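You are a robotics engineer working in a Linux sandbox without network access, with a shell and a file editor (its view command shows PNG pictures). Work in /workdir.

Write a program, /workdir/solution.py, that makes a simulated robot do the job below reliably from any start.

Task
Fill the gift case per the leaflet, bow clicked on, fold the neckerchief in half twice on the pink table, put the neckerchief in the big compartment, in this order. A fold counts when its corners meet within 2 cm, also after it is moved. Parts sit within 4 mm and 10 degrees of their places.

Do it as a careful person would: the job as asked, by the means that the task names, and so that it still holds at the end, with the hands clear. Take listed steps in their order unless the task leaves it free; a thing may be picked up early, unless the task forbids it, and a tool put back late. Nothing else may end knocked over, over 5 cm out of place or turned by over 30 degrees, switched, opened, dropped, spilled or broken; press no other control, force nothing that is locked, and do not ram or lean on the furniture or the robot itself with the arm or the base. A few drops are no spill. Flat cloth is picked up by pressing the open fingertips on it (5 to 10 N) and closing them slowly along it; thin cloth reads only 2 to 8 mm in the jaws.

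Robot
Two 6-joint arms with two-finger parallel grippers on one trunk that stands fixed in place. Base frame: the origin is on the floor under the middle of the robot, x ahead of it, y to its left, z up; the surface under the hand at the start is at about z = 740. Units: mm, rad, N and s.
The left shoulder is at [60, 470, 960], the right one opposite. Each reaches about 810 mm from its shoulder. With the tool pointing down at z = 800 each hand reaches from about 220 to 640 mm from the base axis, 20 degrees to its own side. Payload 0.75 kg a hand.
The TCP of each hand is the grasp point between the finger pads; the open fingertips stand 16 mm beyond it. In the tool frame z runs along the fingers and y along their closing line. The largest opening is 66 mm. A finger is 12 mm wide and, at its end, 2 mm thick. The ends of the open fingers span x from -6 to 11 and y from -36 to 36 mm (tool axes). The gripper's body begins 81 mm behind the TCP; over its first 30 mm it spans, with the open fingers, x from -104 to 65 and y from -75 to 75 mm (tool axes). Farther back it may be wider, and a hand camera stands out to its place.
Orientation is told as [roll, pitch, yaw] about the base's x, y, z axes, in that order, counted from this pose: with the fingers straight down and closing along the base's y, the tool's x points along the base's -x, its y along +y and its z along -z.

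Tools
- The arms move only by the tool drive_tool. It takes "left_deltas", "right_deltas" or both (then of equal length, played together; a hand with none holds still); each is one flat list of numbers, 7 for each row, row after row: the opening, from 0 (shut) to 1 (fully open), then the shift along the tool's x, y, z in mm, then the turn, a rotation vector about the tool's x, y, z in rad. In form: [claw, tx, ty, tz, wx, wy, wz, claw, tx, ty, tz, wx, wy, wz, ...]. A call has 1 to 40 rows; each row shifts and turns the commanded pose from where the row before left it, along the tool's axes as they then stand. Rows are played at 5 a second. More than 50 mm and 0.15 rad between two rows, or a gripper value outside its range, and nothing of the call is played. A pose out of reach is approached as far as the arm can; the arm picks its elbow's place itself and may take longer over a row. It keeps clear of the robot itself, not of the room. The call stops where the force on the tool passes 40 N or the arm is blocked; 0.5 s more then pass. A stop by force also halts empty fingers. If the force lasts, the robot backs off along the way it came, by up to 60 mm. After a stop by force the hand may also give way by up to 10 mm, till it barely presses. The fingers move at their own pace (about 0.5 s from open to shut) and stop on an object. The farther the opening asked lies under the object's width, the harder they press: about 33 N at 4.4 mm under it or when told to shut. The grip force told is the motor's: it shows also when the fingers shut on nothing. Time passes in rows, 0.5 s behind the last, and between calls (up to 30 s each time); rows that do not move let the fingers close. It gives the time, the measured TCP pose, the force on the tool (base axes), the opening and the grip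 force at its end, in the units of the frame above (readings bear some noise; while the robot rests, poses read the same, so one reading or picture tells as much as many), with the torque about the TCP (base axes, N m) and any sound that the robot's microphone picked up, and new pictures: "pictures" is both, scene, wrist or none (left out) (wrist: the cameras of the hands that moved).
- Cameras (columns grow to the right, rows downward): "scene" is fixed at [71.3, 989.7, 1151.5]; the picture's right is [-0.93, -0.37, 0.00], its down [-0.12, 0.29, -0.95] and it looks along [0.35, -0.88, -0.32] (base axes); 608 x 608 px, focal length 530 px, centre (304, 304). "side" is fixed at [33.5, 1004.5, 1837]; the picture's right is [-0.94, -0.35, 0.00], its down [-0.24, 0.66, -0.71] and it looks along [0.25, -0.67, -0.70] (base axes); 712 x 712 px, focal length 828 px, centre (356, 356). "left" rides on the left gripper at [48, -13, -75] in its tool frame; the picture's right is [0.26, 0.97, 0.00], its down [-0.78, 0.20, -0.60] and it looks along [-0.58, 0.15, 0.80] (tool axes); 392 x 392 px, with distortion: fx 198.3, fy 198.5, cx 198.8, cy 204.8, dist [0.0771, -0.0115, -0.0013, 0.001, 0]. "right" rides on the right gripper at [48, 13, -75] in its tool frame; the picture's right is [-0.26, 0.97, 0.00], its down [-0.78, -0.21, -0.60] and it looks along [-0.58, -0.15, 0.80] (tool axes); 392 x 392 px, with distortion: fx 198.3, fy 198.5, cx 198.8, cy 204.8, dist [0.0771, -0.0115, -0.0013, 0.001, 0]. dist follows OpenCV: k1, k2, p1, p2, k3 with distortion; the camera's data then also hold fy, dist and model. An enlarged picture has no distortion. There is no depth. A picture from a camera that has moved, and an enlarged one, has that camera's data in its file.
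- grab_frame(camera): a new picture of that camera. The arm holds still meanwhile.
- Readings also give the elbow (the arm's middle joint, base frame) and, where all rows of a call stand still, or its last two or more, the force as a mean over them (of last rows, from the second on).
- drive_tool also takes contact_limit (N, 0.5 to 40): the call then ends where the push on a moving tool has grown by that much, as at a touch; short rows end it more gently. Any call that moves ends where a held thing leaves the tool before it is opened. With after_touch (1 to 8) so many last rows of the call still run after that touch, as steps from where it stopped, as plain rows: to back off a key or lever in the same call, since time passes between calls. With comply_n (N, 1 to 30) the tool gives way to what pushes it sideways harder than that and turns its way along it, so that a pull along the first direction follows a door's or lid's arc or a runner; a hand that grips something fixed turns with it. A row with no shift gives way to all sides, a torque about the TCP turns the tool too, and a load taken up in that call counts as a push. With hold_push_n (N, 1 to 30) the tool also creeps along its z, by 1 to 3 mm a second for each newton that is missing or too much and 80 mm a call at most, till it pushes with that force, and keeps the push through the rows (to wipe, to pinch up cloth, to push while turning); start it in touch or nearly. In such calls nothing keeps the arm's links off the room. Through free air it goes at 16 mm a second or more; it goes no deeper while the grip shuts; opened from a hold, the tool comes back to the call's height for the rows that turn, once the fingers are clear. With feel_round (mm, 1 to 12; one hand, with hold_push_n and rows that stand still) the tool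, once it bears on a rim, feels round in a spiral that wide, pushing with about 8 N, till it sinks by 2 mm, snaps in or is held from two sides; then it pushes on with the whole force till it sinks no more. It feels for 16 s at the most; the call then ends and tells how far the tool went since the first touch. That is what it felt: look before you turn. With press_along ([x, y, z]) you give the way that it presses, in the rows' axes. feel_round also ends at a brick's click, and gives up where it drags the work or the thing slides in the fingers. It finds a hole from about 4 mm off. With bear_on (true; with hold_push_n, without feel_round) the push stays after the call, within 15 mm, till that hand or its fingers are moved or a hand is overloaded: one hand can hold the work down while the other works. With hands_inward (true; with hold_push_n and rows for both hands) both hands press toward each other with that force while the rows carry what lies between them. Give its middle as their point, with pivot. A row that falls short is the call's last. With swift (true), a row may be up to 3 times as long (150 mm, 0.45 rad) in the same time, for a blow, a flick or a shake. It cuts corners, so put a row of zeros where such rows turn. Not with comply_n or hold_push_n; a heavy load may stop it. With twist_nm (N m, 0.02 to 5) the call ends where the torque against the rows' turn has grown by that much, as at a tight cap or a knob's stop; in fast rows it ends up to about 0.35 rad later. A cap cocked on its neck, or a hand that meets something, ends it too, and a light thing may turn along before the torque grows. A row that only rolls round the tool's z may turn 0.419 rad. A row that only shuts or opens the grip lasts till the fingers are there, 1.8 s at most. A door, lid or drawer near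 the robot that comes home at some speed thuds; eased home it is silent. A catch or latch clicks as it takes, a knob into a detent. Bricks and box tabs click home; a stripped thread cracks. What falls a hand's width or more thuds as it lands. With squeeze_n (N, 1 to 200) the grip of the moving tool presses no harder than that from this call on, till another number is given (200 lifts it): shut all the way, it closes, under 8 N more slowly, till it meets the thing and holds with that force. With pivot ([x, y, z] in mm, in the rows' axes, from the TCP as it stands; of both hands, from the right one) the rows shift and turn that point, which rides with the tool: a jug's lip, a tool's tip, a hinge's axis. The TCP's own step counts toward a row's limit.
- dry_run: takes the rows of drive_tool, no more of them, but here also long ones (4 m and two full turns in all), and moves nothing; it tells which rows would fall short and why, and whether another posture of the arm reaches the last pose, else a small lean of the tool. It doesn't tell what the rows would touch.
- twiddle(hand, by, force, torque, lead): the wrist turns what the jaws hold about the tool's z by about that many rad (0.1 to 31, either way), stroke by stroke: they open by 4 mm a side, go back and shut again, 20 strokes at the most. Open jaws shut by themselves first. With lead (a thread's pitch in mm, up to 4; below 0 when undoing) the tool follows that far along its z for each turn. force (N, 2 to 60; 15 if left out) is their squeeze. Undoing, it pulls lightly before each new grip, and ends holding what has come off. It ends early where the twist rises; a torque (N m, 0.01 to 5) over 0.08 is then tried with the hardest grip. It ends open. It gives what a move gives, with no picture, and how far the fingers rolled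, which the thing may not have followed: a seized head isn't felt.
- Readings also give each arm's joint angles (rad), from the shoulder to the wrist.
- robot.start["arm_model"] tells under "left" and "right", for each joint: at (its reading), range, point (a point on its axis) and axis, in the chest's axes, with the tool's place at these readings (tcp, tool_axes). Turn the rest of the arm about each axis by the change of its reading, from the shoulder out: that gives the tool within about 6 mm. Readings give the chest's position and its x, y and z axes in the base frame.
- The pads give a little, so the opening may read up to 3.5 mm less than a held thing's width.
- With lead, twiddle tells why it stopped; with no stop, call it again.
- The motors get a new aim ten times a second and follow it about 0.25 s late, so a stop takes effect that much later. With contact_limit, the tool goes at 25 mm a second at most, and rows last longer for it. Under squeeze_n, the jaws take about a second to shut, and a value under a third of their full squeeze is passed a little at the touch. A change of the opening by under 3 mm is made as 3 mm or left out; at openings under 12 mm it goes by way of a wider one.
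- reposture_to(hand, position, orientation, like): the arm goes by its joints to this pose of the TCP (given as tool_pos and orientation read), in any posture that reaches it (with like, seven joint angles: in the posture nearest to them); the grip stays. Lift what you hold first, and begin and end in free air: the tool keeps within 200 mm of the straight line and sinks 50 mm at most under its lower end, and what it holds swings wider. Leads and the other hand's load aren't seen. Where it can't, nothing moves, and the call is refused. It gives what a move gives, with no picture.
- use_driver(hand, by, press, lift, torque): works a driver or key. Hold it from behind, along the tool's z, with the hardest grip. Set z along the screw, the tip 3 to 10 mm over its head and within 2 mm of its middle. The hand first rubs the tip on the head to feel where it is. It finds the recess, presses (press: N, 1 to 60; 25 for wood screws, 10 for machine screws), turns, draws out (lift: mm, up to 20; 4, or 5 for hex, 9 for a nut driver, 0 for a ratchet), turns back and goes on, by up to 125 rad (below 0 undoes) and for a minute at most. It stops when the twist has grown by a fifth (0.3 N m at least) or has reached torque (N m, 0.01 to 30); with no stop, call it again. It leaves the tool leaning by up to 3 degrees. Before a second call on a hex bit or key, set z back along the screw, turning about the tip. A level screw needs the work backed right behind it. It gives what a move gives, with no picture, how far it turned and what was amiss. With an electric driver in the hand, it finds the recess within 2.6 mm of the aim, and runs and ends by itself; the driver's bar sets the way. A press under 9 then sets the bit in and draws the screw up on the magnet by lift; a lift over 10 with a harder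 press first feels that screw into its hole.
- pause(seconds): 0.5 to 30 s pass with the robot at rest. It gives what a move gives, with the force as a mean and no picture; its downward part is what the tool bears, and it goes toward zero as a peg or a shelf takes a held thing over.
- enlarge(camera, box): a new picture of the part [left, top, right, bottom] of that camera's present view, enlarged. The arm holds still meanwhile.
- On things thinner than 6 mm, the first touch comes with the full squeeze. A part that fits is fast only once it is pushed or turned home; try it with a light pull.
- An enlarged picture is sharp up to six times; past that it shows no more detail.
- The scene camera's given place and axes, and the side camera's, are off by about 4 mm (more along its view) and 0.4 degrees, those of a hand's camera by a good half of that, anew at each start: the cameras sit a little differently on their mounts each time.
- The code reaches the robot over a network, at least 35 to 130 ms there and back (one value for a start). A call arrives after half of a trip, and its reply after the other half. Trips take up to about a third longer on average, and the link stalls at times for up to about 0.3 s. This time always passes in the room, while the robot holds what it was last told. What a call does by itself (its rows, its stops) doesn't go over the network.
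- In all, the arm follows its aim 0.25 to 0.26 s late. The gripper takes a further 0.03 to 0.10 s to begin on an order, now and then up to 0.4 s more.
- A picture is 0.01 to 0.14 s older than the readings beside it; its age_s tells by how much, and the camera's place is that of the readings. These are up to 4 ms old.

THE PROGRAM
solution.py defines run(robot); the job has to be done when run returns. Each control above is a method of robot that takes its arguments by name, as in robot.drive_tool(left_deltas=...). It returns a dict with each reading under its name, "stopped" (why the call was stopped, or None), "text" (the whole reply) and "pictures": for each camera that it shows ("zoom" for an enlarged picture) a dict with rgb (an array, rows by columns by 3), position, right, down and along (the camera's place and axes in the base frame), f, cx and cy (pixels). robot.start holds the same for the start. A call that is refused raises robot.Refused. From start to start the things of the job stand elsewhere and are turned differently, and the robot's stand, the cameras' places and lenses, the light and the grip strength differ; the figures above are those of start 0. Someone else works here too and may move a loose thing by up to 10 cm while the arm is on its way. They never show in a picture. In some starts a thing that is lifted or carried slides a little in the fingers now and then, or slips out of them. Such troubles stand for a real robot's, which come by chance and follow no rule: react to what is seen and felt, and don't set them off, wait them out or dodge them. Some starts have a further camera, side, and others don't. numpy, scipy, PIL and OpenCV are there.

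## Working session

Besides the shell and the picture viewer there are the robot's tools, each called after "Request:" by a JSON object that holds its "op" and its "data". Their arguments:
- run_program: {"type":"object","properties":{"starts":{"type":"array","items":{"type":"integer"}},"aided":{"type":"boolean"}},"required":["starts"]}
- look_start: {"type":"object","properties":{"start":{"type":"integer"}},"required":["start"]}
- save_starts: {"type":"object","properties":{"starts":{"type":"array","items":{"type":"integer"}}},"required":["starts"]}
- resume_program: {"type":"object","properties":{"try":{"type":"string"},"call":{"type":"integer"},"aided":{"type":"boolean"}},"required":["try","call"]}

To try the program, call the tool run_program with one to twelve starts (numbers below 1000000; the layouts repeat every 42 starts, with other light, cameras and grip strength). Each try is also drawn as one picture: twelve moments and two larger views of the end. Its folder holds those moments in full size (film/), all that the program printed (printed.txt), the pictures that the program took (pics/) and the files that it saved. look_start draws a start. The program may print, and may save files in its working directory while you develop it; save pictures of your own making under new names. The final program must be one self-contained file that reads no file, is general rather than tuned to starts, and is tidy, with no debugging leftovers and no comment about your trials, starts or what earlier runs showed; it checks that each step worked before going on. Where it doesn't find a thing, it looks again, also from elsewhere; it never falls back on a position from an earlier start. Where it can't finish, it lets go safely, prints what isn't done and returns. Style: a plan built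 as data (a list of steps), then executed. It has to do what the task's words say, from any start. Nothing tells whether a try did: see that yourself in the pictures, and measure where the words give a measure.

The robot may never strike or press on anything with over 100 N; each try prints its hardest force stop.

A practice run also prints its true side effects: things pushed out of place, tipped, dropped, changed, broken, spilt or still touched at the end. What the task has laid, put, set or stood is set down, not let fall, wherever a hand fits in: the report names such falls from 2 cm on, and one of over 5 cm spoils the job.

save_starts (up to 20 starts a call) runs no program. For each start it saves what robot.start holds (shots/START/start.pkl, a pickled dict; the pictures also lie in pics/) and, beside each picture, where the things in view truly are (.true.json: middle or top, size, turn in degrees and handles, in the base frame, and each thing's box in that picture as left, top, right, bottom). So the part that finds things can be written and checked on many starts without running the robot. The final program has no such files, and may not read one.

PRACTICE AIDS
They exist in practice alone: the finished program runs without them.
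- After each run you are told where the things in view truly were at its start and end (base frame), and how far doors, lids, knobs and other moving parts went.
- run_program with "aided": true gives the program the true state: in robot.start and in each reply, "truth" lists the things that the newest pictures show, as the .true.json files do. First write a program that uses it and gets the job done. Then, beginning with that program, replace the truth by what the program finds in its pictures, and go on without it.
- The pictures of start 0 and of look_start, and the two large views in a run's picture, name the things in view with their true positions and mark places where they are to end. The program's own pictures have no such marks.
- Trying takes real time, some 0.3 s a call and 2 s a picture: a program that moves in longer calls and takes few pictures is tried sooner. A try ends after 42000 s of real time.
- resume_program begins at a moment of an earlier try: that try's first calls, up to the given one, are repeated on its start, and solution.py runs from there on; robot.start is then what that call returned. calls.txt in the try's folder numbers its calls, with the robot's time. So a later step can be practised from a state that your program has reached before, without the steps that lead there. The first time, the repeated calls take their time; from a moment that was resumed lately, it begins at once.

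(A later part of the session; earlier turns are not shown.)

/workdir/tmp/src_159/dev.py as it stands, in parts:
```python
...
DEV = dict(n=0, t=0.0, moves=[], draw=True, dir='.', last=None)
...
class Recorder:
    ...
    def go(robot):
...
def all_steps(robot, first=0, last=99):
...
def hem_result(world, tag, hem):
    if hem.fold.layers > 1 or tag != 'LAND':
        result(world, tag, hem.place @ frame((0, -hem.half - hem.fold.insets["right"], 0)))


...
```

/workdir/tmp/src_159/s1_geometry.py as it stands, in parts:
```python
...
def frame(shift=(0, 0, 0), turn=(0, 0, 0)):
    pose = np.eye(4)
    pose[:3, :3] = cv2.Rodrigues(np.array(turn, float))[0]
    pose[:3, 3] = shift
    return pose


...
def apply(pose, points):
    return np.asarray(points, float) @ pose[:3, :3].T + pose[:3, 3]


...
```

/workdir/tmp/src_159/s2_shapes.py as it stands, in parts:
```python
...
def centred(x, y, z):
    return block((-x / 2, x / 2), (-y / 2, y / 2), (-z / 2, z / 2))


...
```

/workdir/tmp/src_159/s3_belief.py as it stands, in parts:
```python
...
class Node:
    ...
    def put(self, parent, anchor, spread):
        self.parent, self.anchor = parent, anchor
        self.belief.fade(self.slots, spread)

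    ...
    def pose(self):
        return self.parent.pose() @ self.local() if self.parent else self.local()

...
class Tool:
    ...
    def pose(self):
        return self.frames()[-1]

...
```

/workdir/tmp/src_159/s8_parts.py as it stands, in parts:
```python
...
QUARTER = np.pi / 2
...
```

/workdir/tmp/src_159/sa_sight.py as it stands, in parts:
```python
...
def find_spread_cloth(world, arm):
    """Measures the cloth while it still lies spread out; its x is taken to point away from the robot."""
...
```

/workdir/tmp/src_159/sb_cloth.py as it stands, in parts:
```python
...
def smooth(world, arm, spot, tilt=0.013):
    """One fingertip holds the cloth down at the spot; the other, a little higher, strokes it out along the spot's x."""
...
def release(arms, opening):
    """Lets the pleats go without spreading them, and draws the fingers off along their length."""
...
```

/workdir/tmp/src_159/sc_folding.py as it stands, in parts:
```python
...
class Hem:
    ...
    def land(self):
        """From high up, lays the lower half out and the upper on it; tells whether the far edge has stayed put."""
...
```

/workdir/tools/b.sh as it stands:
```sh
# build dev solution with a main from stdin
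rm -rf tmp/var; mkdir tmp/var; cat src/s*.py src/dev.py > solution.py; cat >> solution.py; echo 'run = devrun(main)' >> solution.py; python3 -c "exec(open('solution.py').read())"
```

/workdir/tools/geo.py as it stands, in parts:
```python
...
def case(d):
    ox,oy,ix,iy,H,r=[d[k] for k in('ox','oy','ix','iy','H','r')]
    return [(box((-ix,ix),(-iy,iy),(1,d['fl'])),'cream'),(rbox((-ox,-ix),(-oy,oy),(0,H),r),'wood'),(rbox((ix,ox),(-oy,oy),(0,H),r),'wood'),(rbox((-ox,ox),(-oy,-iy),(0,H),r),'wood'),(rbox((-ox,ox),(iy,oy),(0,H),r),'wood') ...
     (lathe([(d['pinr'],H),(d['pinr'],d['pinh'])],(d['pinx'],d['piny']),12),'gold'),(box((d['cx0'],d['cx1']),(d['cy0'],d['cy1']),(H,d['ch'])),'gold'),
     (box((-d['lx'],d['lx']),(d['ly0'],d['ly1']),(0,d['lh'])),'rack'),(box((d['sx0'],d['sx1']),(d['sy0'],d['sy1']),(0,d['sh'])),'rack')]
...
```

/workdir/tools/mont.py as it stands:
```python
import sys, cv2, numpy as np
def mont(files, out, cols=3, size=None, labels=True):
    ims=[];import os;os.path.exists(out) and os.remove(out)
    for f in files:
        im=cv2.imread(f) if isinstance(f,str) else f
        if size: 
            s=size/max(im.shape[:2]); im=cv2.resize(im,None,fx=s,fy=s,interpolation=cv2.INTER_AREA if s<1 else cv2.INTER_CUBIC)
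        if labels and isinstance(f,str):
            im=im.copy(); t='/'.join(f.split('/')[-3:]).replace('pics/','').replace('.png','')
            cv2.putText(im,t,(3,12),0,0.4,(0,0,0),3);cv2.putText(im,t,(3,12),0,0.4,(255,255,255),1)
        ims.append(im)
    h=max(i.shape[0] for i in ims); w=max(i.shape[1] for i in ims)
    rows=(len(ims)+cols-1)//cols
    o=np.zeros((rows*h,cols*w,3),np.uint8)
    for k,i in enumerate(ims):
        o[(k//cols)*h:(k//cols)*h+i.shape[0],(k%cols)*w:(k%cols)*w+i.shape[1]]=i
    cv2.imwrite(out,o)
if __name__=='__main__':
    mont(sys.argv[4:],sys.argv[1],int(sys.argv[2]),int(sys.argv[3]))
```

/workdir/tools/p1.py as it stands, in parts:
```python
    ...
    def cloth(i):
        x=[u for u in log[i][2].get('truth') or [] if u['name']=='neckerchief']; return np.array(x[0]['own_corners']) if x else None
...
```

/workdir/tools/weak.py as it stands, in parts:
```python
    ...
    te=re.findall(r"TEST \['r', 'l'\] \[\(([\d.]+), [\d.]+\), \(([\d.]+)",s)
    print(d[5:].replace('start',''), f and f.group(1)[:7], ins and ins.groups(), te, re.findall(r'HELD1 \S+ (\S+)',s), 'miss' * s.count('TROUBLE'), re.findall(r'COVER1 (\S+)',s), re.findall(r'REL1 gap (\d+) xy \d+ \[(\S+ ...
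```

```bash
cd /workdir && ls tools exp | tr '\n' ' '; for f in runs/1[56]*_*/out.txt; do echo $(echo $f | cut -d/ -f2) $(grep -hE " (HELD1|REL1)" $f | cut -d' ' -f2- | tail -2| sed 's/HELD1//; s/REL1 gap//' | tr '\n' ' ') $(grep -h "SEEN" $f | sed -n '5,6p' | cut -d' ' -f4 | tr '\n' ' '); done | grep xy; sed -n '/^def held/,/^def [a-z]*(/p' src/dev.py
```

```text
exp: base.py cl.py kin.py  tools: all.py at.py b.sh boot.py bund.py c.sh c1.py c2.py calls.py card.py cl.sh col.py core0.py creep.py crop.py csim.py ed.py f.sh fing.py flap.py flap2.py fric.py g.sh gath.py geo.py ins.py lib.py mont.py o.sh off.py p1.py p2.py parts.py rect.py reg.py reg2.py replay.py stat.py stow.py surv.sh tab.py tcase.py tsurv.py unused.py w.sh weak.py 150_start0 [[-2,-12,6]] [[-4,19,-1]] 8 xy 6 [[-1,-3,6],[2,6,5]] [-1,-4] 6 0.49 [[0,0,0]] [[-1,-4,0]]
150_start132 [[-2,-13,5]] [[-1,17,3]] 9 xy 6 [[-2,-6,7],[1,4,0]] [-1,-6] 10 0.49 [[1,0,0]] [[-1,-5,0]]
150_start143 [[-1,-13,6]] [[0,15,6]] 9 xy 4 [[-2,-3,8],[-1,4,7]] [-1,-7] 8 0.48 [[0,4,0]] [[-1,-4,0]]
150_start144 [[-4,-9,7]] [[-3,19,9]] 15 xy 12 [[9,-8,9],[1,6,4]] [-1,-5] 17 0.48 [[0,0,0]] [[-2,-4,0]]
150_start149 [[-1,-13,9]] [[1,11,9]] 11 xy 9 [[4,-8,6],[2,7,3]] [1,-2] 7 0.49 [[1,-2,0]] [[1,-4,0]]
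150_start150 [[-2,-11,8]] [[-1,17,3]] 7 xy 6 [[-5,-4,3],[2,6,4]] [2,-4] 12 0.49 [[1,1,0]] [[-1,-3,0]]
151_start132 [[-2,-12,6]] [[-1,13,7]] 9 xy 6 [[-3,-5,7],[0,6,5]] [0,-5] 7 0.49 [[0,0,0]] [[-1,-4,0]]
151_start154 [[-2,-10,7]] [[0,14,6]] 10 xy 7 [[2,-5,1],[-1,7,7]] [-3,-3] 7 0.48 [[0,-2,0]] [[-2,-3,0]]
151_start155 [[-4,-14,7]] [[1,13,9]] 14 xy 13 [[6,-11,5],[4,5,1]] [-2,-4] 9 0.49 [[0,0,0]] [[-2,-4,0]]
151_start157 [[-2,-13,9]] [[0,17,-1]] 12 xy 9 [[-6,1,0],[-3,9,8]] [6,-1] 10 0.48 [[-1,-1,0]] [[0,-2,0]]
151_start35 [[0,-14,7]] [[-3,16,-1]] 9 xy 8 [[-2,-8,5],[3,3,3]] [1,-4] 9 0.49 [[1,0,0]] [[1,-4,0]]
152_start153 16 xy 13 [[-3,-13,10],[3,4,1]] [0,-3] 11 0.49 [[1,1,0]] [[0,-4,0]]
153_start104 [[-2,-12,7]] [[1,16,5]] 11 xy 10 [[2,-4,10],[4,9,0]] [0,-5] 14 0.48 [[2,-2,0]] [[-1,-6,0]]
153_start149 [[-2,-13,7]] [[-1,12,8]] 11 xy 7 [[-2,-5,10],[3,7,5]] [0,-4] 10 0.49 [[-1,-1,0]] [[-1,-5,0]]
153_start153 [[-2,-11,7]] [[0,13,9]] 9 xy 9 [[4,-3,4],[4,8,1]] [-2,-2] 11 0.49 [[0,-2,0]] [[-1,-5,0]]
153_start155 [[-3,-15,0]] [[-1,16,0]] 9 xy 6 [[1,-4,2],[-3,6,6]] [-2,-4] 9 0.49 [[-1,-2,0]] [[-2,-4,0]]
153_start25 [[-2,-12,8]] [[-12,16,2]] 13 xy 11 [[0,-1,13],[6,9,2]] [0,-2] 16 0.48 [[-1,-2,0]] [[-1,-4,0]]
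153_start63 [[-2,-15,-2]] [[-1,17,-8]] 9 xy 8 [[-7,-3,1],[-4,6,6]] [-2,-5] 8 0.49 [[0,0,0]] [[-1,-4,0]]
155_start162 [[-1,-11,7]] [[0,15,8]] 8 xy 8 [[1,-4,3],[1,8,1]] [3,-2] 13 0.48 [[1,-1,0]] [[-1,-2,0]]
155_start165 [[-2,-11,7]] [[-2,18,4]] 10 xy 10 [[-3,-3,9],[6,9,1]] [-2,0] 9 0.48 [[1,-1,0]] [[-2,-3,0]]
155_start171 [[-2,-10,8]] [[-3,18,7]] 7 xy 7 [[3,-3,5],[3,6,1]] [0,-3] 13 0.49 [[0,1,0]] [[0,-4,0]]
156_start160 [[-3,-12,6]] [[0,14,-13]] 11 xy 11 [[-6,-9,1],[4,6,2]] [-2,-4] 8 0.48 [[1,0,0]] [[-2,-4,0]]
156_start172 [[-3,-11,10]] [[-2,17,9]] 18 xy 15 [[9,-7,14],[14,6,0]] [-4,-2] 19 0.47 [[-1,0,0]] [[-2,-3,0]]
156_start173 [[-1,-11,8]] [[-4,19,-1]] 12 xy 10 [[-10,-3,5],[0,7,1]] [2,-2] 9 0.47 [[0,0,0]] [[-2,-3,0]]
156_start174 [[-4,-12,6]] [[-11,14,5]] 10 xy 10 [[3,-3,0],[3,10,2]] [-2,-3] 12 0.49 [[-1,-1,0]] [[-3,-5,0]]
157_start175 [[-1,-11,9]] [[-3,16,-9]] 21 xy 16 [[-11,-12,13],[3,6,4]] [0,-4] 13 0.49 [[1,-1,0]] [[0,-4,0]]
157_start176 [[-2,-13,6]] [[0,16,6]] 15 xy 6 [[-1,-6,14],[2,4,1]] [-2,-2] 14 0.49 [[1,1,0]] [[-1,-2,0]]
157_start177 [[-4,-8,9]] [[0,14,4]] 10 xy 8 [[3,-2,7],[3,7,7]] [-3,-1] 9 0.50 [[0,1,0]] [[-3,-1,0]]
157_start179 [[-2,-11,7]] [[-5,17,-5]] 16 xy 7 [[-3,-6,14],[1,7,1]] [4,4] 14 0.47 [[1,1,0]] [[-1,-5,0]]
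158_start52 [[-1,-14,7]] [[-2,16,6]] 11 xy 8 [[-7,-1,8],[5,6,0]] [-3,-4] 8 0.49 [[0,1,0]] [[-1,-4,0]]
159_start52 [[-1,-12,7]] [[-7,17,4]] 13 xy 9 [[-6,-7,9],[0,6,1]] [5,-2] 9 0.48 [[-1,0,0]] [[-1,-5,0]]
160_start180 [[-2,-5,11]] [[-1,19,1]] 20 xy 17 [[-6,4,8],[5,16,10]] [-1,-5] 18 0.48 [[1,0,0]] [[0,-3,0]]
160_start181 [[-4,-9,6]] [[0,15,7]] 15 xy 7 [[-1,-2,15],[0,7,1]] [0,1] 15 0.47 [[1,1,0]] [[-3,-2,0]]
160_start182 [[-2,-13,7]] [[0,13,6]] 16 xy 16 [[7,-14,5],[1,7,0]] [3,-1] 5 0.48 [[1,-1,0]] [[-1,-3,0]]
160_start183 [[-2,-13,7]] [[0,16,3]] 7 xy 7 [[2,-6,2],[1,7,0]] [-1,-3] 7 0.48 [[1,0,0]] [[-2,-4,0]]
160_start184 [[-2,-10,7]] [[-13,16,-5]] 17 xy 8 [[-2,-6,16],[0,8,1]] [4,1] 16 0.48 [[1,0,0]] [[-1,-2,0]]
160_start75 [[-1,-13,6]] [[-2,15,9]] 11 xy 7 [[-6,0,9],[3,7,3]] [0,-2] 9 0.48 [[0,-2,0]] [[-1,-5,0]]
def held(world, tag, F, arms):
    c = true(world)
    if c is not None:
        ds = [apply(inv(F), c) - apply(inv(F), a.tip()) for a in arms]
        note(tag + str(world.cloth.layers), *[ints(d[norm(d, axis=1) < 70]) for d in ds])


def shot(world, tag, pts=None):
```

```bash
cd /workdir && cat tmp/cloth.py tmp/res.py; sed -n '60,224p' src/dev.py
```

```text
def main(robot):
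    DEV.update(draw=False, checkpoints=True, shots=False)
    globals()['TRIES'] = 4
    all_steps(robot, 13)
def main(robot):
    DEV.update(draw=False, checkpoints=True, shots=False)
    world, _ = restore(robot, 'RUN/cp_stepFIRST')
    for k, (name, f, a) in list(enumerate(PLAN))[FIRST:LAST]:
        note('STEP', name); checkpoint(world, 'step%d' % k)
        if not carry_out(world, name, f, a): return note('FAILED', name)
            except Exception:
                print(traceback.format_exc())
            finally:
                print('real', time.time() - t, 'cpu', time.process_time())
                pickle.dump(DEV['moves'], open('moves.pkl', 'wb'))
                pickle.dump([(n, k, {a: ({c: {d: e for d, e in p.items() if d != 'rgb'} for c, p in b.items()} if a == 'pictures' else b) for a, b in r.items()}) for n, k, r in rec.log], open('log.pkl', 'wb'))
    return go


def compare(world, names=None):
    tr = DEV.get('truth') or []
    c = [t for t in tr if t['name'] == 'gift case']
    if not c:
        return
    M = frame((*c[0]['centre'][:2], 740), (0, 0, np.radians(c[0]['yaw'] + 90))) @ inv(world.case.pose())
    out = []
    for p in world.things:
        T = M @ p.pose()
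        ts = [t for t in tr if t['name'] == p.name]
        if names and (p.name not in names or p is not next(x for x in world.parts if x.name == p.name and not x.place)):
            continue
        if ts:
            t = min(ts, key=lambda t: norm(T[:3, 3] - t['centre']))
            n = 360 / getattr(getattr(p, 'kind', None), 'symmetry', 4)
            out.append('%s %s %.0f' % (p.name[:5], (T[:3, 3] - t['centre']).round(1), 0 if n < 20 else (np.degrees(heading(T[:, 0])) - t.get('yaw', 0) + 45) % 90 - 45))
        else:
            out.append('%s @%s %.0f' % (p.name[:7], T[:3, 3].round(), np.degrees(heading(T[:, 0]))))
    note('ERR', '; '.join(out), 'MISSING', [p.name for p in world.parts if p not in world.things])


def true_misfit(part, place):
    tr = DEV.get('truth') or []
    c = [t for t in tr if t['name'] == 'gift case']
    ts = [t for t in tr if t['name'] == part.name]
    if not c or not ts:
        return None
    M = inv(frame((*c[0]['centre'][:2], 740), (0, 0, np.radians(c[0]['yaw'] + 90))))
    t = min(ts, key=lambda t: norm(apply(M, t['centre']) - place.local[:3, 3]))
    return '%s yaw %s tilt %s case %s %s' % ((apply(M, t['centre']) - place.local[:3, 3]).round(1), t['yaw'], t.get('tilt'), c[0]['centre'][:2], c[0]['yaw'])


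def all_steps(robot, first=0, last=99):
    world = DEV['world'] = World(robot)
    for name, f, a in PLAN[:2] + PLAN[max(first, 2):last]:
        note('STEP', name)
        checkpoint(world, 'step%d' % [id(s[2]) if s[2] else s[0] for s in PLAN].index(id(a) if a else name))
        if not carry_out(world, name, f, a):
            return note('FAILED', name)


def variant():
    for k in range(99):
        try:
            os.mkdir('/workdir/tmp/var/%d' % k)
            note('VARIANT', k)
            return k
        except FileExistsError:
            pass


def true(world):
    """true corners in the belief's frame (tied by the case)"""
    for cam in world.fixed_cameras[::-1] + ['right', 'left']:
        tr = world.robot.grab_frame(camera=cam).get('truth') if world.robot.start.get('truth') else None
        t = [t for t in tr or [] if t['name'] == 'neckerchief']
        if t:
            c = DEV['corners'] = np.array(t[0]['own_corners'], float); DEV['top'] = int(t[0]['top_z'] - 740), t[0].get('lies_open')
            if world.cloth.layers == 1 and c[:, 2].max() < 742 and norm(c[0] - c[3]) > 300:
                DEV['M'] = world.cloth.pose() @ inv(frame((*c.mean(0)[:2], 740), (0, 0, heading(c[2] - c[1] + c[3] - c[0]))))
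            return apply(DEV.get('M', np.eye(4)), c)


def ints(a):
    return str(np.round(a).astype(int).tolist()).replace(' ', '')


def near(world, tag, F):
    c = true(world)
    if c is not None:
        d = apply(inv(F), c); note(tag, ints(d[norm(d, axis=1) < 60]))


def filled(world, arm):
    K = world.case.pose(); r = Room(world, arm, world.things)
    r.solids += [(CASE, inv(K))] + [(a[0].shape, inv(K @ a[1].local)) for _, _, a in PLAN if len(a) == 2 and isinstance(a[0], Kind)]
    return int(r.arm_gap(arm.pose()))


def held(world, tag, F, arms):
    c = true(world)
    if c is not None:
        ds = [apply(inv(F), c) - apply(inv(F), a.tip()) for a in arms]
        note(tag + str(world.cloth.layers), *[ints(d[norm(d, axis=1) < 70]) for d in ds])


def shot(world, tag, pts=None):
    if DEV.get('shots') is not False and world.robot.start.get('truth'):
        if pts is None:
            m = true(world); pts = np.r_[m + 30, m - 30, m - (70, 0, 0)]
        v = world.picture('scene', pts); DEV['k'] = DEV.get('k', 0) + 1
        if v:
            cv2.imwrite('c%02d_%s%d.jpg' % (DEV['k'], tag, world.cloth.layers), np.clip(v.rgb[..., ::-1], 0, 255).astype(np.uint8))


def result(world, tag, F):
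    c = true(world)
    if c is not None:
        pairs = [(0, 3), (1, 2)] if world.cloth.layers == 1 else list(itertools.combinations(range(4), 2))
        d = np.array([c[i] - c[j] for i, j in pairs])
        rel = (d if len(d) == 2 else c[:3] - c[3]) @ F[:3, :3]
        note(tag + str(world.cloth.layers), 'gap %d xy %d' % (round(norm(d, axis=1).max()), round(norm(d[:, :2], axis=1).max())), ints(rel), ints(apply(inv(F), c)[3 if len(rel) == 3 else 2, :2]), *DEV['top'])
        shot(world, tag)


def hem_result(world, tag, hem):
    if hem.fold.layers > 1 or tag != 'LAND':
        result(world, tag, hem.place @ frame((0, -hem.half - hem.fold.insets["right"], 0)))


def checkpoint(world, tag, extra=None):
    import sys, types
    if not DEV.get('checkpoints'):
        return
    m = sys.modules[__name__] = types.ModuleType(__name__); m.__dict__.update(globals())

    class P(pickle.Pickler):
        def persistent_id(self, o):
            return 'robot' if o is world.robot else 'none' if isinstance(o, np.ndarray) and o.size > 140000 and o is not world.belief.cov else known.get(id(o))
    known = constants(); known = {id(v): k for k, v in known.items()}
    P(open('cp_%s.pkl' % tag, 'wb')).dump((world, extra, {k: DEV[k] for k in ('M', 't') if k in DEV}))
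    note('CHECKPOINT', tag, len(world.robot.log) - 1)


def constants():
    c = {k: v for k, v in globals().items() if isinstance(v, (Shape, Kind))}
    c.update({'plan%d_%d' % (i, j): a for i, step in enumerate(PLAN) for j, a in enumerate(step[2])})
    return c


def restore(robot, tags, force=False):
    """finds the checkpoint whose joints match robot.start"""
    import sys, types, glob
    m = sys.modules[__name__] = types.ModuleType(__name__); m.__dict__.update(globals()); known = constants()

    class U(pickle.Unpickler):
        def persistent_load(self, k):
            return robot if k == 'robot' else known.get(k)
    for f in sorted(glob.glob('/workdir/runs/%s.pkl' % tags)):
        world, extra, dev = U(open(f, 'rb')).load()
        if force:
            for a in world.arms.values():
                a.read(robot.start); a.command, a.in_step = a.tool.joints, False
        if all(norm(a.tool.joints - joints_for(s, frame(robot.start[s + '_tool_pos'], Rotation.from_euler('xyz', robot.start[s + '_orientation']).as_rotvec()) @ TOOL_DOWN)) < 0.012 for s, a in world.arms.items()):
            DEV.update(dev, world=world); note('RESTORED', f.split('/')[-2:])
            return world, extra
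    raise Trouble('no checkpoint')


def draw_silhouette(views, grid, mask, free):
    ims = [np.uint8(np.clip(sample(v.rgb, v.project(grid))[..., ::-1], 0, 255)) * v.shows(v.project(grid))[..., None] for v in views]
    ims = [cv2.resize(i, None, fx=2, fy=2) for i in ims]
    for i in ims:
        cv2.drawContours(i, cv2.findContours(cv2.resize(np.uint8(mask), None, fx=2, fy=2), cv2.RETR_LIST, cv2.CHAIN_APPROX_NONE)[0], -1, (0, 255, 0), 1)
    DEV['k'] = DEV.get('k', 0) + 1
    cv2.imwrite('s%02d.jpg' % DEV['k'], np.hstack([i[110:-110, 110:-110][::-1] for i in ims]))
```

```bash
cd /workdir && cp -r src tmp/src_160 && cat > tmp/sm1.py <<'E'
def lay_over(world, hem):
    aside = np.clip(apply(inv(hem.place), world.case.pose()[:3, 3] + (20, -166, 0))[1] - hem.half, -40, 40)
    for height in (50, 120, 210):
        hem.go(0, aside * (height > 50), height)
    hem.place = hem.place @ frame((130, aside, 0))
    hem.land()
    release(hem.hands, 7)
    hem_result(world, "REL", hem)
    for s in (-1, 1):
        shot(world, 'rel%d' % s, apply(hem.place @ frame((0, s * hem.half, 0)), centred(110, 110, 30)))
    for s in (-1, 1):
        smooth(world, world.arms["right"], hem.place @ frame((-46, s * (hem.half + 7 + 3 * (s > 0)), 0)))
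        hem_result(world, "END", hem)
        shot(world, 'end%d' % s, apply(hem.place @ frame((0, s * hem.half, 0)), centred(110, 110, 30)))
    world.cloth.layers *= 2
    world.cloth.put(None, hem.place @ frame((-80, 0, 0), (0, 0, QUARTER)), np.zeros(6))
def look_at_cloth(world, arm):
    if world.cloth.layers == 1:
        find_spread_cloth(world, arm)
_shot = shot
def shot(world, tag, pts=None):
    if pts is not None: _shot(world, tag, pts)
def main(robot):
    DEV.update(draw=False, checkpoints=True, shots=True)
    globals()['TRIES'] = 2
    all_steps(robot, 13, 14)
E
sh tools/b.sh < tmp/sm1.py
```

```text
(no output)
```

Request:
{"op": "run_program", "data": {"starts": [180,182,172,175,173,144], "aided": true}}

```text
start 180: the program ran to its end; ended at 196 s after 127 calls; force stops 0; side effects: none; picture: runs/161_start180/film.png
truly, at the start (base frame, mm): long divider middle [415.0, 202.0, 765.0], turned 0.0 degrees; short divider middle [285.0, 333.0, 765.0], turned -90.0 degrees; short divider middle [285.0, 297.0, 765.0], turned -90.0 degrees; short divider middle [285.0, 261.0, 765.0], turned -90.0 degrees; greeting card middle [285.0, 369.0, 767.0], turned 0.0 degrees; soap box middle [592.0, 340.0, 779.0], turned 129.0 degrees; rose water bottle middle [537.0, 272.0, 785.0], turned -84.0 degrees; amber oil bottle middle [710.0, 227.0, 785.0], turned 23.0 degrees; incense box middle [259.0, 215.0, 779.0], turned 64.0 degrees; red bow middle [439.0, 466.0, 752.0], turned 81.0 degrees; neckerchief middle [463.0, -318.0, 740.0], its own corners [[312.0, -131.0, 740.0], [276.0, -469.0, 740.0], [614.0, -505.0, 740.0], [650.0, -167.0, 740.0]], 100% lying open; pink table top [580.0, -70.0, 740.0], turned -90.0 degrees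; big compartment top [447.0, 45.0, 746.0], turned -90.0 degrees; gift case middle [415.0, 45.0, 765.0], turned -90.0 degrees
truly, at the end (base frame, mm): long divider middle [415.0, 202.0, 765.0], turned 0.0 degrees; short divider middle [285.0, 333.0, 765.0], turned -90.0 degrees; short divider middle [285.0, 297.0, 765.0], turned -90.0 degrees; short divider middle [285.0, 261.0, 765.0], turned -90.0 degrees; greeting card middle [285.0, 369.0, 767.0], turned 0.0 degrees; soap box middle [592.0, 340.0, 779.0], turned 129.0 degrees; rose water bottle middle [537.0, 272.0, 785.0], turned -84.0 degrees; amber oil bottle middle [710.0, 227.0, 785.0], turned 23.0 degrees; incense box middle [251.0, 223.0, 779.0], turned 61.0 degrees; red bow middle [439.0, 466.0, 752.0], turned 81.0 degrees; neckerchief middle [408.0, -243.0, 741.0], its own corners [[446.0, -79.0, 754.0], [506.0, -393.0, 740.0], [503.0, -399.0, 740.0], [439.0, -66.0, 740.0]], 48% lying open; pink table top [580.0, -70.0, 740.0], turned -90.0 degrees; big compartment top [427.0, 65.0, 746.0], turned -90.0 degrees; gift case middle [396.0, 65.0, 765.0], turned -90.0 degrees; gift case leaflet middle [818.0, -54.0, 873.0], turned -86.0 degrees

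start 182: the program ran to its end; ended at 216 s after 139 calls; force stops 0; side effects: none; picture: runs/161_start182/film.png
truly, at the start (base frame, mm): long divider middle [572.0, 318.0, 759.0], turned 133.0 degrees; short divider middle [285.0, 333.0, 765.0], turned -90.0 degrees; short divider middle [285.0, 297.0, 765.0], turned -90.0 degrees; short divider middle [285.0, 261.0, 765.0], turned -90.0 degrees; greeting card middle [285.0, 369.0, 767.0], turned 0.0 degrees; soap box middle [258.0, 213.0, 779.0], turned -171.0 degrees; rose water bottle middle [377.0, 393.0, 785.0], turned 156.0 degrees; amber oil bottle middle [630.0, 460.0, 785.0], turned -175.0 degrees; incense box middle [473.0, 514.0, 779.0], turned 95.0 degrees; red bow middle [447.0, 396.0, 752.0], turned 163.0 degrees; neckerchief middle [394.0, -317.0, 740.0], its own corners [[233.0, -138.0, 740.0], [215.0, -478.0, 740.0], [555.0, -496.0, 740.0], [573.0, -156.0, 740.0]], 100% lying open; pink table top [580.0, -70.0, 740.0], turned -90.0 degrees; big compartment top [447.0, 45.0, 746.0], turned -90.0 degrees; gift case middle [415.0, 45.0, 765.0], turned -90.0 degrees; gift case leaflet middle [769.0, 128.0, 873.0], turned -89.0 degrees
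truly, at the end (base frame, mm): long divider middle [572.0, 318.0, 759.0], turned 133.0 degrees; short divider middle [285.0, 333.0, 765.0], turned -90.0 degrees; short divider middle [285.0, 297.0, 765.0], turned -90.0 degrees; short divider middle [285.0, 261.0, 765.0], turned -90.0 degrees; greeting card middle [285.0, 369.0, 767.0], turned 0.0 degrees; soap box middle [258.0, 213.0, 779.0], turned -171.0 degrees; rose water bottle middle [377.0, 393.0, 785.0], turned 156.0 degrees; amber oil bottle middle [630.0, 460.0, 785.0], turned -175.0 degrees; incense box middle [473.0, 514.0, 779.0], turned 95.0 degrees; red bow middle [447.0, 396.0, 752.0], turned 163.0 degrees; neckerchief middle [401.0, -251.0, 741.0], its own corners [[426.0, -77.0, 745.0], [504.0, -396.0, 742.0], [504.0, -401.0, 740.0], [426.0, -71.0, 740.0]], 48% lying open; pink table top [580.0, -70.0, 740.0], turned -90.0 degrees; big compartment top [427.0, 65.0, 746.0], turned -90.0 degrees; gift case middle [395.0, 65.0, 765.0], turned -90.0 degrees; gift case leaflet middle [769.0, 128.0, 873.0], turned -89.0 degrees

start 172: the program ran to its end; ended at 209 s after 129 calls; force stops 0; side effects: none; picture: runs/161_start172/film.png
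truly, at the start (base frame, mm): long divider middle [373.0, 440.0, 759.0], turned 102.0 degrees; short divider middle [285.0, 333.0, 765.0], turned -90.0 degrees; short divider middle [285.0, 297.0, 765.0], turned -90.0 degrees; short divider middle [285.0, 261.0, 765.0], turned -90.0 degrees; greeting card middle [285.0, 369.0, 767.0], turned 0.0 degrees; soap box middle [498.0, 298.0, 779.0], turned 133.0 degrees; rose water bottle middle [439.0, 501.0, 785.0], turned -1.0 degrees; amber oil bottle middle [567.0, 220.0, 785.0], turned -61.0 degrees; incense box middle [262.0, 461.0, 779.0], turned 48.0 degrees; red bow middle [648.0, 378.0, 752.0], turned 56.0 degrees; neckerchief middle [456.0, -313.0, 740.0], its own corners [[295.0, -134.0, 740.0], [277.0, -474.0, 740.0], [617.0, -492.0, 740.0], [635.0, -152.0, 740.0]], 100% lying open; pink table top [580.0, -70.0, 740.0], turned -90.0 degrees; big compartment top [447.0, 45.0, 746.0], turned -90.0 degrees; gift case middle [415.0, 45.0, 765.0], turned -90.0 degrees
truly, at the end (base frame, mm): long divider middle [373.0, 440.0, 759.0], turned 102.0 degrees; short divider middle [285.0, 333.0, 765.0], turned -90.0 degrees; short divider middle [285.0, 297.0, 765.0], turned -90.0 degrees; short divider middle [285.0, 261.0, 765.0], turned -90.0 degrees; greeting card middle [285.0, 369.0, 767.0], turned 0.0 degrees; soap box middle [498.0, 298.0, 779.0], turned 133.0 degrees; rose water bottle middle [439.0, 501.0, 785.0], turned -1.0 degrees; amber oil bottle middle [567.0, 220.0, 785.0], turned -61.0 degrees; incense box middle [262.0, 461.0, 779.0], turned 48.0 degrees; red bow middle [648.0, 378.0, 752.0], turned 56.0 degrees; neckerchief middle [404.0, -261.0, 741.0], its own corners [[433.0, -85.0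, 741.0], [504.0, -406.0, 743.0], [502.0, -414.0, 740.0], [429.0, -83.0, 740.0]], 48% lying open; pink table top [580.0, -70.0, 740.0], turned -90.0 degrees; big compartment top [428.0, 65.0, 746.0], turned -90.0 degrees; gift case middle [396.0, 66.0, 765.0], turned -90.0 degrees; gift case leaflet middle [793.0, 43.0, 873.0], turned -91.0 degrees

start 175: the program ran to its end; ended at 209 s after 128 calls; force stops 0; side effects: none; picture: runs/161_start175/film.png
truly, at the start (base frame, mm): long divider middle [415.0, 202.0, 765.0], turned 0.0 degrees; short divider middle [285.0, 333.0, 765.0], turned -90.0 degrees; short divider middle [285.0, 297.0, 765.0], turned -90.0 degrees; short divider middle [285.0, 261.0, 765.0], turned -90.0 degrees; greeting card middle [285.0, 369.0, 767.0], turned 0.0 degrees; soap box middle [471.0, 279.0, 779.0], turned 174.0 degrees; rose water bottle middle [379.0, 380.0, 785.0], turned -135.0 degrees; amber oil bottle middle [669.0, 220.0, 785.0], turned -114.0 degrees; incense box middle [470.0, 474.0, 779.0], turned -65.0 degrees; red bow middle [510.0, 358.0, 752.0], turned -21.0 degrees; neckerchief middle [431.0, -298.0, 740.0], its own corners [[276.0, -114.0, 740.0], [247.0, -453.0, 740.0], [586.0, -482.0, 740.0], [615.0, -143.0, 740.0]], 100% lying open; pink table top [580.0, -70.0, 740.0], turned -90.0 degrees; big compartment top [447.0, 45.0, 746.0], turned -90.0 degrees; gift case middle [415.0, 45.0, 765.0], turned -90.0 degrees; gift case leaflet middle [771.0, -46.0, 873.0], turned -81.0 degrees
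truly, at the end (base frame, mm): long divider middle [415.0, 202.0, 765.0], turned 0.0 degrees; short divider middle [285.0, 333.0, 765.0], turned -90.0 degrees; short divider middle [285.0, 297.0, 765.0], turned -90.0 degrees; short divider middle [285.0, 261.0, 765.0], turned -90.0 degrees; greeting card middle [285.0, 369.0, 767.0], turned 0.0 degrees; soap box middle [471.0, 279.0, 779.0], turned 174.0 degrees; rose water bottle middle [379.0, 380.0, 785.0], turned -135.0 degrees; amber oil bottle middle [669.0, 220.0, 785.0], turned -114.0 degrees; incense box middle [470.0, 474.0, 779.0], turned -65.0 degrees; red bow middle [510.0, 358.0, 752.0], turned -21.0 degrees; neckerchief middle [401.0, -252.0, 741.0], its own corners [[420.0, -78.0, 741.0], [504.0, -398.0, 740.0], [502.0, -405.0, 740.0], [431.0, -73.0, 740.0]], 49% lying open; pink table top [580.0, -70.0, 740.0], turned -90.0 degrees; big compartment top [427.0, 63.0, 746.0], turned -90.0 degrees; gift case middle [395.0, 63.0, 765.0], turned -90.0 degrees; gift case leaflet middle [771.0, -46.0, 873.0], turned -81.0 degrees

start 173: the program ran to its end; ended at 200 s after 132 calls; force stops 0; side effects: none; picture: runs/161_start173/film.png
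truly, at the start (base frame, mm): long divider middle [415.0, 202.0, 765.0], turned 0.0 degrees; short divider middle [285.0, 333.0, 765.0], turned -90.0 degrees; short divider middle [285.0, 297.0, 765.0], turned -90.0 degrees; short divider middle [285.0, 261.0, 765.0], turned -90.0 degrees; greeting card middle [285.0, 369.0, 767.0], turned 0.0 degrees; soap box middle [672.0, 214.0, 779.0], turned 159.0 degrees; rose water bottle middle [521.0, 252.0, 785.0], turned 88.0 degrees; amber oil bottle middle [565.0, 422.0, 785.0], turned -13.0 degrees; incense box middle [579.0, 353.0, 779.0], turned 22.0 degrees; red bow middle [337.0, 464.0, 752.0], turned 40.0 degrees; neckerchief middle [432.0, -327.0, 740.0], its own corners [[268.0, -151.0, 740.0], [256.0, -491.0, 740.0], [596.0, -503.0, 740.0], [608.0, -163.0, 740.0]], 100% lying open; pink table top [580.0, -70.0, 740.0], turned -90.0 degrees; big compartment top [447.0, 45.0, 746.0], turned -90.0 degrees; gift case middle [415.0, 45.0, 765.0], turned -90.0 degrees; gift case leaflet middle [714.0, -75.0, 873.0], turned -93.0 degrees
truly, at the end (base frame, mm): long divider middle [415.0, 202.0, 765.0], turned 0.0 degrees; short divider middle [285.0, 333.0, 765.0], turned -90.0 degrees; short divider middle [285.0, 297.0, 765.0], turned -90.0 degrees; short divider middle [285.0, 261.0, 765.0], turned -90.0 degrees; greeting card middle [285.0, 369.0, 767.0], turned 0.0 degrees; soap box middle [672.0, 214.0, 779.0], turned 159.0 degrees; rose water bottle middle [521.0, 252.0, 785.0], turned 88.0 degrees; amber oil bottle middle [565.0, 422.0, 785.0], turned -13.0 degrees; incense box middle [579.0, 353.0, 779.0], turned 22.0 degrees; red bow middle [337.0, 464.0, 752.0], turned 40.0 degrees; neckerchief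 middle [352.0, -267.0, 741.0], its own corners [[421.0, -103.0, 743.0], [426.0, -428.0, 746.0], [419.0, -436.0, 740.0], [416.0, -97.0, 740.0]], 47% lying open; pink table top [580.0, -70.0, 740.0], turned -90.0 degrees; big compartment top [427.0, 65.0, 746.0], turned -90.0 degrees; gift case middle [396.0, 66.0, 765.0], turned -90.0 degrees; gift case leaflet middle [714.0, -75.0, 873.0], turned -93.0 degrees

start 144: the program ran to its end; ended at 210 s after 128 calls; force stops 0; side effects: none; picture: runs/161_start144/film.png
truly, at the start (base frame, mm): long divider middle [415.0, 202.0, 765.0], turned 0.0 degrees; short divider middle [285.0, 333.0, 765.0], turned -90.0 degrees; short divider middle [285.0, 297.0, 765.0], turned -90.0 degrees; short divider middle [285.0, 261.0, 765.0], turned -90.0 degrees; greeting card middle [285.0, 369.0, 767.0], turned 0.0 degrees; soap box middle [613.0, 341.0, 779.0], turned -69.0 degrees; rose water bottle middle [410.0, 388.0, 785.0], turned 171.0 degrees; amber oil bottle middle [331.0, 481.0, 785.0], turned -145.0 degrees; incense box middle [415.0, 261.0, 779.0], turned -44.0 degrees; red bow middle [520.0, 366.0, 752.0], turned 172.0 degrees; neckerchief middle [404.0, -292.0, 740.0], its own corners [[263.0, -97.0, 740.0], [209.0, -433.0, 740.0], [545.0, -487.0, 740.0], [599.0, -151.0, 740.0]], 100% lying open; pink table top [580.0, -70.0, 740.0], turned -90.0 degrees; big compartment top [447.0, 45.0, 746.0], turned -90.0 degrees; gift case middle [415.0, 45.0, 765.0], turned -90.0 degrees; gift case leaflet middle [720.0, 29.0, 873.0], turned -92.0 degrees
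truly, at the end (base frame, mm): long divider middle [415.0, 202.0, 765.0], turned 0.0 degrees; short divider middle [285.0, 333.0, 765.0], turned -90.0 degrees; short divider middle [285.0, 297.0, 765.0], turned -90.0 degrees; short divider middle [285.0, 261.0, 765.0], turned -90.0 degrees; greeting card middle [285.0, 369.0, 767.0], turned 0.0 degrees; soap box middle [613.0, 341.0, 779.0], turned -69.0 degrees; rose water bottle middle [410.0, 388.0, 785.0], turned 171.0 degrees; amber oil bottle middle [331.0, 481.0, 785.0], turned -145.0 degrees; incense box middle [415.0, 261.0, 779.0], turned -44.0 degrees; red bow middle [520.0, 366.0, 752.0], turned 172.0 degrees; neckerchief middle [365.0, -258.0, 741.0], its own corners [[422.0, -92.0, 744.0], [444.0, -417.0, 742.0], [444.0, -422.0, 740.0], [415.0, -84.0, 740.0]], 48% lying open; pink table top [580.0, -70.0, 740.0], turned -90.0 degrees; big compartment top [428.0, 65.0, 746.0], turned -90.0 degrees; gift case middle [397.0, 65.0, 765.0], turned -90.0 degrees; gift case leaflet middle [720.0, 29.0, 873.0], turned -92.0 degrees
```

```bash
cd /workdir; for f in runs/161_*/out.txt; do echo $f; grep -hE " (HELD1|REL1|END1|TROUBLE|STOP)|Error" $f; done
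```

```text
runs/161_start144/out.txt
143 HELD1 [[-3,-12,7]] [[-2,11,9]]
174 REL1 gap 10 xy 9 [[1,-9,5],[0,5,4]] [0,-3] 13 0.48
193 END1 gap 10 xy 9 [[1,-9,5],[1,5,2]] [-4,-4] 13 0.48
210 END1 gap 11 xy 11 [[6,-8,4],[0,5,2]] [-3,1] 7 0.48
runs/161_start172/out.txt
143 HELD1 [[-3,-12,8]] [[-1,14,7]]
173 REL1 gap 10 xy 7 [[4,-6,7],[3,6,3]] [-1,-4] 10 0.49
193 END1 gap 10 xy 8 [[5,-6,6],[2,5,3]] [-7,-6] 10 0.48
209 END1 gap 9 xy 8 [[3,-3,1],[4,7,3]] [-6,0] 8 0.48
runs/161_start173/out.txt
136 HELD1 [[-1,-7,10]] [[-2,19,0]]
165 REL1 gap 9 xy 8 [[-4,-4,7],[3,7,5]] [1,0] 10 0.49
184 END1 gap 12 xy 11 [[-4,-4,7],[7,8,6]] [-2,-1] 10 0.48
200 END1 gap 12 xy 11 [[5,-6,3],[7,8,6]] [-2,4] 9 0.47
runs/161_start175/out.txt
140 HELD1 [[-1,-13,6]] [[1,17,-8]]
174 REL1 gap 11 xy 11 [[-11,-3,1],[3,6,0]] [1,-2] 11 0.49
193 END1 gap 12 xy 12 [[-12,-3,1],[3,6,0]] [-2,-2] 11 0.49
209 END1 gap 12 xy 12 [[-12,-3,1],[3,6,0]] [-2,0] 11 0.49
runs/161_start180/out.txt
134 HELD1 [[-1,-13,7]] [[-12,16,-5]]
162 REL1 gap 20 xy 15 [[-14,-5,13],[3,5,1]] [-4,-2] 13 0.49
180 END1 gap 21 xy 16 [[-15,-5,13],[4,6,0]] [-6,-3] 13 0.49
196 END1 gap 20 xy 15 [[4,-14,14],[4,5,0]] [-6,1] 14 0.48
runs/161_start182/out.txt
153 HELD1 [[-2,-13,8]] [[2,19,0]]
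181 REL1 gap 9 xy 9 [[-6,-6,1],[0,4,3]] [1,-4] 13 0.48
201 END1 gap 7 xy 7 [[-5,-5,1],[1,5,2]] [0,-5] 13 0.48
216 END1 gap 8 xy 6 [[-1,-6,5],[1,5,2]] [2,0] 11 0.48
```

```bash
cd /workdir && ls runs/161_start175/*.jpg; python3 tools/mont.py tmp/m.png 4 450 $(for s in 175 180 173 182 144 172; do ls runs/161_start$s/c*rel11.jpg runs/161_start$s/c*end11.jpg; done)
```

```text
runs/161_start175/c13_rel-11.jpg
runs/161_start175/c14_rel11.jpg
runs/161_start175/c15_end-11.jpg
runs/161_start175/c16_end11.jpg
runs/161_start175/s01.jpg
runs/161_start175/s02.jpg
runs/161_start175/s03.jpg
runs/161_start175/s04.jpg
runs/161_start175/s05.jpg
runs/161_start175/s06.jpg
runs/161_start175/s07.jpg
runs/161_start175/s08.jpg
runs/161_start175/s09.jpg
runs/161_start175/s10.jpg
runs/161_start175/s11.jpg
runs/161_start175/s12.jpg
```

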